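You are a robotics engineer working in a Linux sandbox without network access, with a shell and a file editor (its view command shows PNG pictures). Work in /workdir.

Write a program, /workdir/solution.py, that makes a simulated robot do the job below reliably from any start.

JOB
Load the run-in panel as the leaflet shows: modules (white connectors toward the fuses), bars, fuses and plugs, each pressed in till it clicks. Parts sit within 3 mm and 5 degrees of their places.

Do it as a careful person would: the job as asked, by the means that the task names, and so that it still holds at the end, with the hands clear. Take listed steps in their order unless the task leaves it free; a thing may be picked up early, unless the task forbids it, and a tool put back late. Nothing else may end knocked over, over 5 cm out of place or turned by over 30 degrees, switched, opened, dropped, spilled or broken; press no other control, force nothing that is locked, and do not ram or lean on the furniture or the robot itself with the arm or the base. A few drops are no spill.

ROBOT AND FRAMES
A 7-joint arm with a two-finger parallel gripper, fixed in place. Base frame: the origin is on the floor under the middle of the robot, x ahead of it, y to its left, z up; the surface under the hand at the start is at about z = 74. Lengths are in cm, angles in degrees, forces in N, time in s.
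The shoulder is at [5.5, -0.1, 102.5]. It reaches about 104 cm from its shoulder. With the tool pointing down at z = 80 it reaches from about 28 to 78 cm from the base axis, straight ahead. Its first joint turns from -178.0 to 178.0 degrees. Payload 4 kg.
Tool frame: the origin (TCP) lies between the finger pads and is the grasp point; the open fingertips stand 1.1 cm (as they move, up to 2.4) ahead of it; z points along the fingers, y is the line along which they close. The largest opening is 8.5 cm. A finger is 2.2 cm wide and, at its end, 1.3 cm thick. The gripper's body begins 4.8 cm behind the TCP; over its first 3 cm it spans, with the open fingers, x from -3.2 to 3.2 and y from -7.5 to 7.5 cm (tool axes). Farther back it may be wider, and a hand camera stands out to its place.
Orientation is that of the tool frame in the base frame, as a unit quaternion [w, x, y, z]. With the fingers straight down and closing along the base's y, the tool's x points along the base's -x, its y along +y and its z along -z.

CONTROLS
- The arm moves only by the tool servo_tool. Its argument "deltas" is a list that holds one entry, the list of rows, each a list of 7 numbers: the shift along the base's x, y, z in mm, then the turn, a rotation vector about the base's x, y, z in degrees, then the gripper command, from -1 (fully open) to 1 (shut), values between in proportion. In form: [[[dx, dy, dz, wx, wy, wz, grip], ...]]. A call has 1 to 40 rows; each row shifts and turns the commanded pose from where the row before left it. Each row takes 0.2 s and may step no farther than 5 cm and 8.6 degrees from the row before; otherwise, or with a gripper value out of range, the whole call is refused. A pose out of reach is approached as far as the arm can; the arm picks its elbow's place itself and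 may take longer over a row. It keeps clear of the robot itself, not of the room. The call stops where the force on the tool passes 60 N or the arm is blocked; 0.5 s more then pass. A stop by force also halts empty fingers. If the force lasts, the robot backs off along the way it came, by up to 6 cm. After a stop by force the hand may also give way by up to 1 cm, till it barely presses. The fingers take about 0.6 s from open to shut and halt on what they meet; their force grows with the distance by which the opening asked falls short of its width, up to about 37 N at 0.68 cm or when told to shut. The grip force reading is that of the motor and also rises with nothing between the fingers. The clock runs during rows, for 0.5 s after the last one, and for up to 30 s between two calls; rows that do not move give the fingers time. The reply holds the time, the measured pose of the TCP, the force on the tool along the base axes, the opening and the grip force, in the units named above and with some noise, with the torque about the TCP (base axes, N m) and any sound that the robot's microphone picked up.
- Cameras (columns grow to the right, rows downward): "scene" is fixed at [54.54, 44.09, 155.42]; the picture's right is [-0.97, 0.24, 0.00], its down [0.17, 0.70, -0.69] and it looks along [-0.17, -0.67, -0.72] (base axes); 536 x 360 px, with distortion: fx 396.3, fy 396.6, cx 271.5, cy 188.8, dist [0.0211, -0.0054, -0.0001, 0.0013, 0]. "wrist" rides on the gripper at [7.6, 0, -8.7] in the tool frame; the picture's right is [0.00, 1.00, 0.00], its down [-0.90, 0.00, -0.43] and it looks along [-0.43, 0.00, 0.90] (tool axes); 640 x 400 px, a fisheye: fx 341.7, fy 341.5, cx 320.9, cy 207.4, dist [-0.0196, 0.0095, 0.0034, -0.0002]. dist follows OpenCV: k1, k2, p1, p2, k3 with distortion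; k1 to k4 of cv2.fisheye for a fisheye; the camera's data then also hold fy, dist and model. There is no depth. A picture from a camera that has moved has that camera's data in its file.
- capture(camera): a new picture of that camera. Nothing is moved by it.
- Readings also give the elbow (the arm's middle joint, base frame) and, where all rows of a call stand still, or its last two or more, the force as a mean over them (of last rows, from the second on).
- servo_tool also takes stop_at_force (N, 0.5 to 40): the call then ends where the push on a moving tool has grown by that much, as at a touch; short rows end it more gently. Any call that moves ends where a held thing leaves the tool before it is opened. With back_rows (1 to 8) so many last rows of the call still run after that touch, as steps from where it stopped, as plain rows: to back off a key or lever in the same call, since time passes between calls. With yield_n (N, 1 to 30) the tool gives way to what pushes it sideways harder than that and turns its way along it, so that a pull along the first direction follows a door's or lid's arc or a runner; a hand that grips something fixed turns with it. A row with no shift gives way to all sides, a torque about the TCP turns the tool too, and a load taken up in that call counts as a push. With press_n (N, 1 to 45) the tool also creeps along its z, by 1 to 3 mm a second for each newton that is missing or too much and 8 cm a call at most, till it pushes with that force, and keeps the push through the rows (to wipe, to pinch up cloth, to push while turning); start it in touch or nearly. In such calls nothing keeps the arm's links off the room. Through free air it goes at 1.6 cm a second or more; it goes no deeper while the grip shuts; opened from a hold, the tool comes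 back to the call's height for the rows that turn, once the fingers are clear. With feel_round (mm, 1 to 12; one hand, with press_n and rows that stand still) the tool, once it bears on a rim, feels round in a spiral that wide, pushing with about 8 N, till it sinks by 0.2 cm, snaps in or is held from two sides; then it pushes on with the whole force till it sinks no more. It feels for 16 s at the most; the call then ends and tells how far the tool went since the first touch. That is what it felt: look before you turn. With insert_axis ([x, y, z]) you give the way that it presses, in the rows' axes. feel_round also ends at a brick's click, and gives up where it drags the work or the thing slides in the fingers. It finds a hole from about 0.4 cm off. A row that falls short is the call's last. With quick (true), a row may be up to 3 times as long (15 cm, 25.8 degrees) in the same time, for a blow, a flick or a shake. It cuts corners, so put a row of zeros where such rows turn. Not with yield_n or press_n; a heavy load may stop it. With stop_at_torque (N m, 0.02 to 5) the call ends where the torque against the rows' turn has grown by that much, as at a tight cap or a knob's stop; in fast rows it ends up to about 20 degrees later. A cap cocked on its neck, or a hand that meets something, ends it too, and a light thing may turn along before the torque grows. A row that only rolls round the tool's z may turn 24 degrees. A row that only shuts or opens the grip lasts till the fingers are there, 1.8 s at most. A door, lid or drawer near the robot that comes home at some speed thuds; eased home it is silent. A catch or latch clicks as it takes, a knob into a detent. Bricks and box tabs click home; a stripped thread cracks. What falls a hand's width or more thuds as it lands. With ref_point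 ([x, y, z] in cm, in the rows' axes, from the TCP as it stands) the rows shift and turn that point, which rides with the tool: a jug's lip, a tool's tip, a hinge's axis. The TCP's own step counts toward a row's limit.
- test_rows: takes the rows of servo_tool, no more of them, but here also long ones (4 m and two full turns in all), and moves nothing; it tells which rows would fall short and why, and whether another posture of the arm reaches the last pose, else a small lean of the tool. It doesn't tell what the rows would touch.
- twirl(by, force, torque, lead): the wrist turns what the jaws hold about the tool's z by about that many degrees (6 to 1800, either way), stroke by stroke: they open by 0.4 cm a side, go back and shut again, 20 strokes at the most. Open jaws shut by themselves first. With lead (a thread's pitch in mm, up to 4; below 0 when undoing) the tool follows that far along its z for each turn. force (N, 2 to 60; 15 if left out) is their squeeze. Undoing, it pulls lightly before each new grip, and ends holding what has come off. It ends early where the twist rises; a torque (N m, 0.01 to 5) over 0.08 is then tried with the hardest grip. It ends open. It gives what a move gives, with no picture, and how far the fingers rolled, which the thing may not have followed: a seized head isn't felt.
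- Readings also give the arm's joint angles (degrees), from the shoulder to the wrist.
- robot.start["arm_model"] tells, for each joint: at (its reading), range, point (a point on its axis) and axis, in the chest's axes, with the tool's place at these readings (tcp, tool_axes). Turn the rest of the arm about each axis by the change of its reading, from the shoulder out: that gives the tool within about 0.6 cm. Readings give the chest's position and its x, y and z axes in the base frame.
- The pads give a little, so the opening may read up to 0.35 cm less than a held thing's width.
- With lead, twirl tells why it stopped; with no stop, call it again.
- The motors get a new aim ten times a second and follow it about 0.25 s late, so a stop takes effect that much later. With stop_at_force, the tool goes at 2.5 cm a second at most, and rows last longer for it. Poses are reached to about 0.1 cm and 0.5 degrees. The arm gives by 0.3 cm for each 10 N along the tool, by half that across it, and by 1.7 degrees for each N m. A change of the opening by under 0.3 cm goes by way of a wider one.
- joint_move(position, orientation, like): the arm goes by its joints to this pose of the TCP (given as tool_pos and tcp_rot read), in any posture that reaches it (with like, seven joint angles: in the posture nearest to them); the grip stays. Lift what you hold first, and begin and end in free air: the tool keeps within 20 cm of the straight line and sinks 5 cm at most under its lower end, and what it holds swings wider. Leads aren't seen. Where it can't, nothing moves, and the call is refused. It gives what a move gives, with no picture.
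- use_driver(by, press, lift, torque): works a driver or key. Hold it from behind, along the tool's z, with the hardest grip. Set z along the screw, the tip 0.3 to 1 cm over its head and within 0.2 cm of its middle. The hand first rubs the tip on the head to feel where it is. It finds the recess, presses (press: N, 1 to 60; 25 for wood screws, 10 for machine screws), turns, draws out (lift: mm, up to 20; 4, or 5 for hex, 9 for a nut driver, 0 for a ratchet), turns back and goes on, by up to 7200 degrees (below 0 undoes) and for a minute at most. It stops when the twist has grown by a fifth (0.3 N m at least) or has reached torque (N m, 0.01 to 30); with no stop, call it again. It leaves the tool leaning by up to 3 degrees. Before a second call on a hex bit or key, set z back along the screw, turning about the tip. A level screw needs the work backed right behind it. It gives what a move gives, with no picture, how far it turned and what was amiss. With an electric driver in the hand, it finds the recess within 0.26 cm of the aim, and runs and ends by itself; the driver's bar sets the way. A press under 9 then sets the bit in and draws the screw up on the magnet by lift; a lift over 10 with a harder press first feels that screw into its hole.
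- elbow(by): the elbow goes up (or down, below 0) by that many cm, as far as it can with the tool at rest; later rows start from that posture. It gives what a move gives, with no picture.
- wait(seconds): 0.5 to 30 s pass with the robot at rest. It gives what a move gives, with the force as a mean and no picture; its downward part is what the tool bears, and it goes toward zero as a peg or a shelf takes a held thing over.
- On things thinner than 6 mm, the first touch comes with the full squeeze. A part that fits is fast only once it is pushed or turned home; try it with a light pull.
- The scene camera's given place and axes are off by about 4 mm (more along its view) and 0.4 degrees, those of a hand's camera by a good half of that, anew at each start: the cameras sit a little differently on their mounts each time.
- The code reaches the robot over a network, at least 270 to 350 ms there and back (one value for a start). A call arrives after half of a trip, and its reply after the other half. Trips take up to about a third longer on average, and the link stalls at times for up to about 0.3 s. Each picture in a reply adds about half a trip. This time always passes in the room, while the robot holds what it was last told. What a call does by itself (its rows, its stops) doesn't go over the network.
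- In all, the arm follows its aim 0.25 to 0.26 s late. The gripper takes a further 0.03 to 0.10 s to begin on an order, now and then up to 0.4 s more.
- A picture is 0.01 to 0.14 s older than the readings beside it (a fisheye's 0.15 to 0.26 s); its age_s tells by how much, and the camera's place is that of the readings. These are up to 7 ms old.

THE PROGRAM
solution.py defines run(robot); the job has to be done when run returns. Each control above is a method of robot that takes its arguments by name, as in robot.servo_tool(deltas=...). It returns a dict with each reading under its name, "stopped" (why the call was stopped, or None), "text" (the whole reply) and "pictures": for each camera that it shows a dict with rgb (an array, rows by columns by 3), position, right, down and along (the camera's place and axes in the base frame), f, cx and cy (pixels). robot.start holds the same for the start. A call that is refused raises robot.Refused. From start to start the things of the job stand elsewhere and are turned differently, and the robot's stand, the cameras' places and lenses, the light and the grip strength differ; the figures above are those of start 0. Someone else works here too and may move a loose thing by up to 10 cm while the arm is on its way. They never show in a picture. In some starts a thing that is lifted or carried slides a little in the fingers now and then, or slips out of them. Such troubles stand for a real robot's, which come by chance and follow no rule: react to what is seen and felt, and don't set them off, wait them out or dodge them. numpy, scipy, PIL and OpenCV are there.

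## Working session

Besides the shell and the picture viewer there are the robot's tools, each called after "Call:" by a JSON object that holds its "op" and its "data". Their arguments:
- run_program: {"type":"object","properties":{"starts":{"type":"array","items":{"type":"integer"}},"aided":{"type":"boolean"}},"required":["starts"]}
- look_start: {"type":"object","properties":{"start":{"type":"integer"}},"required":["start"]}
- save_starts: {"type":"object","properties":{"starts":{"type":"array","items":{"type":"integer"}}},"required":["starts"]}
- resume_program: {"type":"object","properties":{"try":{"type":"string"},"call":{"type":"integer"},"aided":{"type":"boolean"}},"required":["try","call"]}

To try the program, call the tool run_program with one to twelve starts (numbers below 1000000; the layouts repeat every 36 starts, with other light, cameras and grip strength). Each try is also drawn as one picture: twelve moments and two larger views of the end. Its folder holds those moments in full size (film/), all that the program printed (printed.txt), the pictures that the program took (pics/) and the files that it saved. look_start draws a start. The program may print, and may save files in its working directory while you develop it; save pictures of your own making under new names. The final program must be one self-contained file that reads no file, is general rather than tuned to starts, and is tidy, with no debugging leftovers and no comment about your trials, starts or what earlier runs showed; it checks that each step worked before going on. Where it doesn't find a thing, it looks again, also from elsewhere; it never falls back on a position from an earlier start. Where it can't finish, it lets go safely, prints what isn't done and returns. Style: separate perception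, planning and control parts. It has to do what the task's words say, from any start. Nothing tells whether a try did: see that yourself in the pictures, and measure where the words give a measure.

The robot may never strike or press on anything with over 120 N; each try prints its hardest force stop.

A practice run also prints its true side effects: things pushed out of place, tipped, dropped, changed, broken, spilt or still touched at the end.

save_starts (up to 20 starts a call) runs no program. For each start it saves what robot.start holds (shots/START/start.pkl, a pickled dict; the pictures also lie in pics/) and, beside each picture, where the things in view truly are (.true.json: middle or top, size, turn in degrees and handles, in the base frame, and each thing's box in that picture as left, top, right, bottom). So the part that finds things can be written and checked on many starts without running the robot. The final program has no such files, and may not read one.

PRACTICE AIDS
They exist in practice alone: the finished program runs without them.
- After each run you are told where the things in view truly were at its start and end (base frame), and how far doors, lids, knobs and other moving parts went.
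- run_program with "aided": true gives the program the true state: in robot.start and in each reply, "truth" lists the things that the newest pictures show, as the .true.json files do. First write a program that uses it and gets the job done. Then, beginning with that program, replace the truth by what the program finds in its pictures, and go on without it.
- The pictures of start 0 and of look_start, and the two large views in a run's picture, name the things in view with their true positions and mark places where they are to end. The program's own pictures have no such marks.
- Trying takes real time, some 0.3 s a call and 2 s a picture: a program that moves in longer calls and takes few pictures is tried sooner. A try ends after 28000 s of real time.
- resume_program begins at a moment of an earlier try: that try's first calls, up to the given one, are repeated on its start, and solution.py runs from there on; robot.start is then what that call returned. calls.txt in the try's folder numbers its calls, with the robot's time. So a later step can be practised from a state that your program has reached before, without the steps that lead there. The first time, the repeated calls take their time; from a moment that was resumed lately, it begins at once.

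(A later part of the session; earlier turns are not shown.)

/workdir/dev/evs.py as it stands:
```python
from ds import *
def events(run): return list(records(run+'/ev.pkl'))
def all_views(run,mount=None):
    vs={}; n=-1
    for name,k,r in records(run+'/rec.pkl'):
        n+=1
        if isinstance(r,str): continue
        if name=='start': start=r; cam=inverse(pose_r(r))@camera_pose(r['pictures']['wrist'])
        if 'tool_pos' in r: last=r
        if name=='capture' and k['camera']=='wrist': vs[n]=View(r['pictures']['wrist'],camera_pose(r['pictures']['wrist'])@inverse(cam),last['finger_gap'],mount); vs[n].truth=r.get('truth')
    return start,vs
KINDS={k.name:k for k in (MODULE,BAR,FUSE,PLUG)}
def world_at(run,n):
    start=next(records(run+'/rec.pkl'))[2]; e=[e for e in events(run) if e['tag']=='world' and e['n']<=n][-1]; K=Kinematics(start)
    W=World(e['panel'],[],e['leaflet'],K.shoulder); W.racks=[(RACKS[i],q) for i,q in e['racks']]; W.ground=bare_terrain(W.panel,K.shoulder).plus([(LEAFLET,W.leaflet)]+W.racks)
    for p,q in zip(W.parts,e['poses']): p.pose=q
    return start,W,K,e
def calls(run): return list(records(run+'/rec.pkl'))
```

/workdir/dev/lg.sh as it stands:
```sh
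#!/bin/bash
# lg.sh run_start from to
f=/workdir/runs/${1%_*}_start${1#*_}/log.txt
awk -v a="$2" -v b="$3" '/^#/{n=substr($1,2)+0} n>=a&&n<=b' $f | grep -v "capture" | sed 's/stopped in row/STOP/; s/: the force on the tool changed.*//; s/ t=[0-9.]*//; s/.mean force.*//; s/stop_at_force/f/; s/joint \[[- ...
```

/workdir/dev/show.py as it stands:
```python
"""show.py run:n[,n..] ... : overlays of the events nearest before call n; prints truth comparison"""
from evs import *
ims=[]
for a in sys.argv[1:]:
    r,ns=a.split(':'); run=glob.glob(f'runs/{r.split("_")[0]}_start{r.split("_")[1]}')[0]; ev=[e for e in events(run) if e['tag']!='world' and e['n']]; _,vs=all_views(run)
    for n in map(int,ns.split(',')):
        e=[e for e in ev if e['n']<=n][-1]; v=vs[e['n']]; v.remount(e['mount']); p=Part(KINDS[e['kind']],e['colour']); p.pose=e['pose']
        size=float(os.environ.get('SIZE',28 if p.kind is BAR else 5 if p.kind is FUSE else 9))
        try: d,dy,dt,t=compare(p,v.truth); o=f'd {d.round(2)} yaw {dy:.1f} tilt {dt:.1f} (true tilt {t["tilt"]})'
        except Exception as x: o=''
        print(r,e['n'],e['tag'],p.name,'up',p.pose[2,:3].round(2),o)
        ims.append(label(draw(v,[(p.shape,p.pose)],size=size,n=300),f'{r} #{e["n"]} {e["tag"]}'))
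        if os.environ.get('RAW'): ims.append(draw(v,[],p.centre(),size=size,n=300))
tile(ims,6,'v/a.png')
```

```bash
cd /workdir; n=$(awk '/^#/{n=substr($1,2)+0} /PLAN white plug/{print n; exit}' runs/013_start28/log.txt); dev/lg.sh 013_28 $n $((n+75)) 190
```

```text
  SITS purple fuse True [-0.04  0.05 -0.01] [0.2 0.1 0.6] share 0.39
  PLAN white plug at [42.  18.  -0.6] -> ASIDE [ 45.8 -17.4  -0. ] cost 5.7 w 3.1 spare 0.65 lean [7, 8] 9.1s
#401 joint  p=[27.18, -60.14, 81.49] F=[0.3, 0.6, -0.1] gap=8.48 [-80, 65, -1, 42, -17, 82, -7] 
#402 joint  p=[21.78, -73.04, 84.13] F=[0.4, 0.8, -0.5] gap=8.48 [-79, 71, 1, 21, -4, 82, 30] 
#403 joint  p=[21.74, -73.12, 81.71] F=[0.4, 0.6, -0.5] gap=8.48 [-79, 72, 1, 24, -4, 78, 30] 
  CONFIRM white plug True [ 0.   -0.02 -0.02] [-0.7 -0.   0. ] share 0.43 up [ 1. -0. -0.] 1.1s
  PLAN white plug at [42.  18.  -0.6] -> ASIDE [ 45.8 -17.4  -0. ] cost 5.5 w 3.1 spare 0.65 lean [7, 8] 8.7s
#405 servo [0.0, 0.0, 0.0]  p=[21.74, -73.12, 81.73] F=[0.5, 0.6, -0.5] gap=4.47  [
#406 servo [-0.0, 0.2, -20.0] {'f': 6} p=[21.75, -73.09, 79.67] F=[1.5, -0.4, 0.2] gap=4.47  
#407 servo [0.0, 0.0, -25.0] {'f': 5} p=[21.76, -73.08, 77.22] F=[-0.3, 0.1, -0.2] gap=4.47  
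#408 servo [0.0, 0.0, -5.0] {'f': 2.5} p=[21.75, -73.06, 76.72] F=[0.0, 0.3, -0.1] gap=4.47  
#409 servo [0.0, 0.0, 0.0]  p=[21.76, -73.06, 76.72] F=[-1.0, 0.0, -0.6] gap=3.21  [
#410 servo [0.0, 0.0, 0.0]  p=[21.76, -73.06, 76.71] F=[-1.3, 0.1, 0.7] gap=3.21  [
#411 servo [0.3, 0.2, 50.0]  p=[21.75, -73.08, 81.67] F=[-1.1, 0.8, -1.1] gap=3.21  
#412 joint  p=[-5.49, -51.42, 82.35] F=[0.1, -0.7, -0.2] gap=3.21 [-106, 40, 0, 93, -9, 42, 52] 
#413 servo [0.0, 0.0, -38.0] {'f': 6} p=[-5.52, -51.4, 78.48] F=[0.1, 0.4, -0.3] gap=3.21  
  INHAND white plug share 0.32 d [0.04 0.01 0.  ] rot [ 0.   1.4 -0. ]
#415 servo [0.1, -0.0, -8.1] {'f': 6} p=[-5.48, -51.43, 77.74] F=[0.5, -0.1, -1.8] gap=3.21  
#416 servo [0.0, 0.0, -13.0] {'f': 2.5} p=[-5.47, -51.49, 76.73] F=[0.7, -0.2, 1.1] gap=3.21  ['STOP 14
#417 servo [0.0, 0.0, 0.0]  p=[-5.47, -51.49, 76.72] F=[-0.1, -0.2, 0.1] gap=4.52  [
#418 servo [0.0, 0.0, 15.0]  p=[-5.48, -51.48, 78.26] F=[-0.2, 0.4, 0.7] gap=4.52  
#419 servo [0.0, 0.0, 35.0]  p=[-5.43, -51.47, 81.81] F=[0.0, 0.2, -0.8] gap=4.52  
#420 servo [0.0, 0.0, 0.0]  p=[-5.39, -51.43, 81.83] F=[-0.3, 0.3, 0.4] gap=8.53  [
  PLAN white plug at [ 46.  -16.5  -0.6] -> seat [18.1 -3.6  0.7] cost 3.0 w 3.1 spare 0.65 lean [30, 60] 29.5s
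#421 joint  p=[-4.78, -52.73, 81.8] F=[1.2, -0.1, 0.5] gap=8.53 [-92, 63, 2, 52, 14, 90, 30] 
  CONFIRM white plug True [-0.03 -0.01  2.3 ] [ -0.2 179.7   2.2] share 0.43 up [-1.  0. -0.] 0.5s
  PLAN white plug at [ 46.2 -16.   -0.6] -> seat [18.1 -3.6  0.7] cost 3.5 w 3.1 spare 0.65 lean [45, 45] 31.8s
  PLAN white plug at [ 46.2 -16.   -0.6] -> seat [18.1 -3.6  0.7] cost 3.5 w 3.1 spare 0.65 lean [45, 45] 30.6s
#423 joint  p=[-27.77, -61.05, 81.11] F=[0.1, 0.0, -0.5] gap=8.53 [-109, 51, 1, 84, 53, 25, -2] 
#424 joint  p=[-6.18, -50.35, 84.11] F=[0.2, 0.7, -0.5] gap=8.53 [-126, 40, 1, 117, 93, -41, -34] 
#425 joint  p=[-6.22, -50.29, 81.63] F=[0.3, -0.6, 0.2] gap=8.53 [-126, 43, 1, 117, 88, -41, -28] 
  CONFIRM white plug True [-0.    0.02 -0.01] [ 1. -0. -0.] share 0.44 up [-1.  0. -0.] 0.5s
  PLAN white plug at [ 46.2 -16.   -0.6] -> seat [18.1 -3.6  0.7] cost 3.4 w 3.1 spare 0.65 lean [45, 45] 30.0s
#427 servo [0.0, 0.0, 0.0]  p=[-6.18, -50.31, 81.63] F=[-0.4, 0.4, -0.2] gap=4.49  [
#428 servo [0.3, 0.1, -20.0] {'f': 6} p=[-6.14, -50.28, 79.66] F=[0.2, -0.1, 0.2] gap=4.49  
#429 servo [-0.0, -0.0, -25.0] {'f': 5} p=[-6.16, -50.36, 77.09] F=[0.2, -0.6, 0.2] gap=4.49  
#430 servo [-0.0, -0.0, -5.0] {'f': 2.5} p=[-6.14, -50.35, 76.65] F=[-0.3, 0.7, -0.3] gap=4.49  
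#431 servo [0.0, 0.0, 0.0]  p=[-6.14, -50.35, 76.66] F=[0.2, 0.2, -0.1] gap=3.24  [
#432 servo [0.0, 0.0, 0.0]  p=[-6.14, -50.35, 76.66] F=[0.2, -0.6, -0.3] gap=3.24  [
#433 servo [0.7, -0.4, 50.4]  p=[-6.11, -50.33, 81.66] F=[0.8, -0.2, 0.4] gap=3.24  
#434 joint  p=[-22.04, -56.25, 81.33] F=[0.3, -0.5, -0.4] gap=3.24 [-114, 43, 0, 102, 49, 7, -34] 
#435 joint  p=[-8.24, -50.41, 83.18] F=[-0.4, 0.9, 0.1] gap=3.24 [-101, 43, 1, 86, 8, 54, -37] 
#436 joint  p=[22.01, -42.18, 99.79] F=[0.0, 0.4, -0.1] gap=3.24 [-89, 43, 1, 69, -31, 102, -42] 
#437 joint  p=[22.03, -42.17, 83.66] F=[-0.2, 0.9, -0.7] gap=3.24 [-89, 55, 2, 78, -32, 84, -31] 
#438 servo [0.0, -0.0, -32.0] {'f': 6} p=[21.99, -42.12, 80.54] F=[0.3, 0.2, -0.9] gap=3.24  
  INHAND white plug share 0.27 d [0.11 0.   0.  ] rot [ 0.   3.5 -0. ]
#440 servo [-0.3, -0.3, -8.4] {'f': 6} p=[22.03, -42.14, 79.62] F=[0.6, -0.5, -0.5] gap=3.24  
#441 servo [0.0, 0.0, -12.6] {'f': 6} p=[21.99, -42.18, 78.78] F=[-0.9, -0.4, 0.6] gap=3.24  ['STOP 13
#442 servo [0.0, 0.0, -10.0] {'f': 18} p=[21.99, -42.22, 78.68] F=[0.1, 0.6, 0.4] gap=3.24  ['STOP 11
  INSERTED white plug [-0.01 -0.03 -0.02] [-0.2 -0.5  0.2] False 15
#443 servo [0.0, 0.0, 0.0]  p=[22.02, -42.08, 78.73] F=[0.6, 0.3, 0.8] gap=3.71  [
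#444 servo [0.0, 0.0, 15.0]  p=[22.03, -42.18, 80.22] F=[0.3, -0.5, -0.7] gap=3.71  
#445 servo [0.0, 0.0, 35.0]  p=[21.99, -42.15, 83.72] F=[0.5, -0.6, -1.0] gap=3.71  
#446 servo [0.0, 0.0, 0.0]  p=[21.99, -42.16, 83.73] F=[-0.6, -1.1, 0.7] gap=8.49  [
  SITS white plug True [0.16 0.02 0.01] [-0.2  0.  -0.2] share 0.50
#448 joint  p=[22.03, -40.21, 84.49] F=[0.5, -0.4, 0.2] gap=8.49 [-79, 43, 0, 88, -16, 69, 10] 
#449 joint  p=[23.33, -40.8, 88.42] F=[0.3, 0.3, -0.1] gap=8.49 [-68, 28, -1, 101, 0, 50, 52] 
#450 joint  p=[23.33, -40.82, 85.9] F=[-0.3, 0.0, 0.5] gap=8.49 [-68, 31, -1, 103, 0, 46, 52] 
#451 servo [0.0, 0.0, 0.0]  p=[23.33, -40.82, 85.93] F=[-0.3, 0.3, -0.8] gap=0.02  [
#452 servo [0.0, 0.0, -39.0] {'f': 6} p=[23.34, -40.85, 81.98] F=[0.4, 0.0, 0.3] gap=0.02  
#453 servo [0.0, 0.0, -21.0] {'f': 20} p=[23.37, -40.84, 81.49] F=[-0.3, 0.6, 1.5] gap=0.02  ['STOP 14
#454 servo [-0.0, -0.0, 44.3]  p=[23.36, -40.74, 85.85] F=[0.1, -0.1, 0.6] gap=0.02  
#455 servo [0.0, 0.0, 0.0]  p=[23.36, -40.77, 85.86] F=[-0.6, -0.9, 0.2] gap=8.49  [
  PRINT white plug: it didn't click; trying again
#456 servo [0.0, 0.0, 0.0]  p=[23.36, -40.77, 85.86] F=[-0.4, 0.1, -0.6] gap=8.49  [
#457 servo [0.2, 0.5, 39.4]  p=[23.31, -40.75, 89.87] F=[0.3, -0.9, 0.2] gap=8.49  
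#458 servo [0.0, 0.0, 0.0]  p=[23.32, -40.76, 89.84] F=[0.3, 0.3, -0.5] gap=8.49  [
#459 joint  p=[25.58, -38.2, 88.84] F=[0.1, -0.6, 0.6] gap=8.49 [-63, 22, 0, 112, 1, 37, 74] 
#461 joint  p=[18.87, -34.49, 84.37] F=[-0.6, 0.6, -0.2] gap=8.49 [-87, 31, 0, 113, -28, 49, 110] 
#462 joint  p=[14.67, -40.14, 86.26] F=[0.1, -0.1, -0.8] gap=8.49 [-112, 40, 0, 114, -58, 60, 147] 
  SEARCH 1s [('white plug', [18.1, -3.6, 1.6])]
  PLAN white plug at [18.1 -3.6  1.6] -> seat [18.1 -3.6  0.7] cost 0.7 w 3.1 spare 0.65 lean [1, 0] 0.5s
#464 joint  p=[23.34, -40.75, 86.24] F=[0.2, 0.2, -0.2] gap=8.49 [-66, 30, 1, 104, 1, 45, 112] 
#465 joint  p=[23.36, -40.75, 83.74] F=[0.0, -0.4, 0.3] gap=8.49 [-66, 33, 0, 105, 1, 41, 112] 
  CONFIRM white plug True [ 0.04 -0.    0.02] [-1.2 -0.5 -0.5] share 0.68 up [ 0.03 -0.01  1.  ] 0.8s
  PLAN white plug at [18.1 -3.5  1.6] -> seat [18.1 -3.6  0.7] cost 0.6 w 3.1 spare 0.65 lean [2, 0] 0.5s
#467 servo [0.0, 0.0, 0.0]  p=[23.36, -40.77, 83.76] F=[-0.1, 0.3, 1.0] gap=4.48  [
#468 servo [0.9, -1.0, -19.8] {'f': 6} p=[23.36, -40.89, 81.82] F=[0.1, -0.4, 0.0] gap=4.48  
#469 servo [-0.2, 0.2, -25.0] {'f': 5} p=[23.4, -40.94, 79.25] F=[-0.5, -1.3, -0.4] gap=4.48  
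#470 servo [-0.0, 0.0, -5.0] {'f': 2.5} p=[23.38, -40.87, 78.82] F=[-0.3, 0.3, 0.2] gap=4.48  
#471 servo [0.0, 0.0, 0.0]  p=[23.39, -40.9, 78.84] F=[-0.2, 0.2, 0.8] gap=3.18  [
#472 servo [0.0, 0.0, 0.0]  p=[23.4, -40.9, 78.85] F=[-0.1, 0.0, 0.8] gap=3.18  [
#473 servo [0.4, -0.9, 50.8]  p=[23.38, -40.91, 83.9] F=[0.2, -0.6, -0.9] gap=3.18  
#474 joint  p=[23.3, -40.81, 83.83] F=[-0.4, 0.7, 0.3] gap=3.18 [-67, 33, 0, 104, 0, 43, 112] 
#475 servo [0.0, -0.0, -32.0] {'f': 6} p=[23.3, -40.84, 80.57] F=[-0.3, 0.0, -0.6] gap=3.18  
```

```bash
cd /workdir && dev/lg.sh 013_29 0 50 170 | head -50
```

```text
#1 joint  p=[40.44, -23.67, 95.9] F=[0.1, 0.5, -0.6] gap=8.52 [-8, 24, 14, 99, 20, 64, -96] 
#2 joint  p=[41.92, -25.76, 85.61] F=[0.5, 0.6, -0.2] gap=8.52 [-12, 35, 2, 110, 46, 49, -44] 
#4 joint  p=[40.34, -25.85, 86.91] F=[0.2, 0.3, 0.0] gap=8.52 [-19, 28, 0, 114, 41, 41, -7] 
#5 joint  p=[39.41, -25.95, 88.88] F=[-0.4, -0.7, 0.5] gap=8.52 [-26, 21, -1, 119, 35, 34, 31] 
#6 joint  p=[39.38, -25.94, 86.35] F=[0.0, 0.3, -1.1] gap=8.52 [-24, 24, 1, 121, 38, 30, 27] 
#8 joint  p=[41.13, -29.25, 86.1] F=[1.2, -0.7, 0.1] gap=8.52 [-25, 36, 0, 99, 29, 54, 73] 
#9 joint  p=[43.06, -27.39, 85.91] F=[0.1, 0.9, -0.4] gap=8.52 [-25, 47, -2, 79, 21, 78, 118] 
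#11 joint  p=[43.05, -27.42, 88.42] F=[-0.4, -1.2, 0.2] gap=8.52 [-25, 45, -2, 78, 21, 81, 119] 
#12 joint  p=[30.76, -41.9, 89.94] F=[-0.4, -0.1, 0.6] gap=8.52 [-83, 62, -15, 54, -19, 103, 144] 
#13 joint  p=[30.76, -41.89, 84.81] F=[-0.8, 0.0, 0.3] gap=8.52 [-83, 66, -16, 55, -17, 99, 146] 
#15 joint  p=[30.78, -41.86, 87.32] F=[0.9, 0.4, -0.3] gap=8.52 [-83, 64, -17, 54, -18, 101, 144] 
#16 joint  p=[33.59, -40.0, 86.26] F=[0.2, 1.5, 0.2] gap=8.52 [-78, 52, -10, 74, -22, 80, 83] 
#17 joint  p=[33.06, -38.3, 85.98] F=[0.0, 0.0, -0.3] gap=8.52 [-74, 39, -5, 93, -26, 59, 22] 
#18 joint  p=[29.31, -36.65, 86.53] F=[-0.4, 0.2, 0.3] gap=8.52 [-69, 27, 2, 113, -30, 38, -39] 
#20 joint  p=[30.11, -38.74, 86.35] F=[0.4, -0.1, 0.0] gap=8.52 [-73, 34, 0, 102, -28, 50, -3] 
#22 joint  p=[41.34, -13.11, 95.89] F=[0.5, 0.4, -0.2] gap=8.52 [-34, 2, -8, 130, -16, 25, 29] 
#24 joint  p=[60.09, 0.38, 95.94] F=[0.5, -0.7, -0.3] gap=8.52 [-9, 24, -1, 100, -24, 39, 55] 
#26 joint  p=[75.17, -17.07, 95.93] F=[-0.1, -0.6, 0.2] gap=8.52 [-19, 44, 0, 62, -16, 53, 36] 
#28 joint  p=[56.18, -33.61, 95.84] F=[-0.1, -0.3, -0.5] gap=8.52 [-40, 30, 1, 89, -21, 41, 44] 
#30 joint  p=[35.92, -52.93, 95.86] F=[0.1, -0.1, -0.5] gap=8.52 [-63, 29, 1, 90, -11, 37, 21] 
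#32 joint  p=[19.18, -74.29, 95.85] F=[-0.4, 0.6, -0.2] gap=8.52 [-82, 49, 1, 53, -8, 54, 16] 
#34 joint  p=[0.92, -58.68, 95.9] F=[0.8, -0.4, -0.2] gap=8.52 [-102, 28, 0, 92, -21, 40, 46] 
#36 joint  p=[14.1, -39.43, 95.92] F=[0.5, 0.9, -0.5] gap=8.52 [-92, 7, -2, 123, -30, 33, 64] 
  SEARCH 40s []
  PLAN green module at [-45.6   4.1  -0.6] -> seat [6.2 0.  0.5] cost 0.9 w 3.2 spare 0.65 lean [8, 0] 2.1s
#38 joint  p=[48.49, -35.73, 91.56] F=[0.3, 0.4, -0.4] gap=8.52 [-45, 32, 1, 91, -15, 45, 22] 
#39 joint  p=[73.64, -1.12, 81.91] F=[-0.6, 1.2, 0.1] gap=8.52 [1, 56, 1, 59, 3, 57, -23] 
  CONFIRM green module False [0. 0. 0.] [0. 0. 0.] share 0.28 up [0.14 0.   0.99] 0.9s
#41 joint  p=[70.85, 4.11, 87.88] F=[-0.1, 0.3, 0.0] gap=8.52 [27, 44, 20, 85, 19, 33, -13] 
#43 joint  p=[69.77, -3.63, 88.47] F=[-0.3, -1.3, 0.8] gap=8.52 [-1, 40, 2, 84, 2, 36, -73] 
  SEARCH 1s [('green module', [-45.7, 4.1, -0.6])]
  PLAN green module at [-45.7   4.1  -0.6] -> seat [6.2 0.  0.5] cost 1.0 w 3.2 spare 0.65 lean [8, 0] 1.1s
#45 joint  p=[73.58, -1.1, 81.95] F=[0.3, -0.2, 0.3] gap=8.52 [0, 56, -2, 59, 6, 57, -26] 
  CONFIRM green module False [0. 0. 0.] [0. 0. 0.] share 0.32 up [ 0.14 -0.    0.99] 0.9s
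#47 joint  p=[70.83, 4.11, 87.85] F=[0.7, 1.0, 0.1] gap=8.52 [26, 44, 20, 85, 18, 34, -12] 
#49 joint  p=[69.8, -3.62, 88.47] F=[0.3, -0.2, 0.3] gap=8.52 [-2, 40, 1, 84, 2, 36, -73] 
  SEARCH 2s [('green module', [-45.7, 4.1, -0.6])]
  PLAN green module at [-45.7   4.1  -0.6] -> seat [6.2 0.  0.5] cost 1.0 w 3.2 spare 0.65 lean [8, 0] 1.0s
```

```bash
cd /workdir && RAW=1 SIZE=7 OMP_NUM_THREADS=1 python3 dev/show.py 013_28:404,414,422,426,439,447,466 013_29:40,46
```

```text
013_28 404 confirm white plug up [ 1. -0. -0.] d [ 19.3  -24.93  -0.72] yaw 83.9 tilt 90.0 (true tilt 0)
013_28 414 inhand white plug up [ 1.   -0.    0.02] d [-7.97 -3.24  1.06] yaw -70.0 tilt 88.6 (true tilt 0)
013_28 422 confirm white plug up [-1.  0. -0.] d [-7.66 -3.8  -0.72] yaw 74.9 tilt 90.0 (true tilt 0)
013_28 426 confirm white plug up [-1.  0. -0.] d [-7.65 -3.81 -0.72] yaw 84.2 tilt 90.0 (true tilt 0)
013_28 439 inhand white plug up [-0.06 -0.    1.  ] d [20.83  7.28  3.15] yaw 30.0 tilt 3.6 (true tilt 0)
013_28 447 sits white plug up [-0. -0.  1.] d [20.94  7.28  1.46] yaw 30.0 tilt 0.0 (true tilt 0)
013_28 466 confirm white plug up [ 0.03 -0.01  1.  ] d [20.96  7.22  1.49] yaw 30.1 tilt 1.6 (true tilt 0)
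013_29 40 NOconfirm green module up [0.14 0.   0.99] d [-0.09  0.05  0.02] yaw -0.4 tilt 0.3 (true tilt 8)
013_29 46 NOconfirm green module up [ 0.14 -0.    0.99] d [-0.06  0.07  0.02] yaw -2.1 tilt 0.3 (true tilt 8)
```

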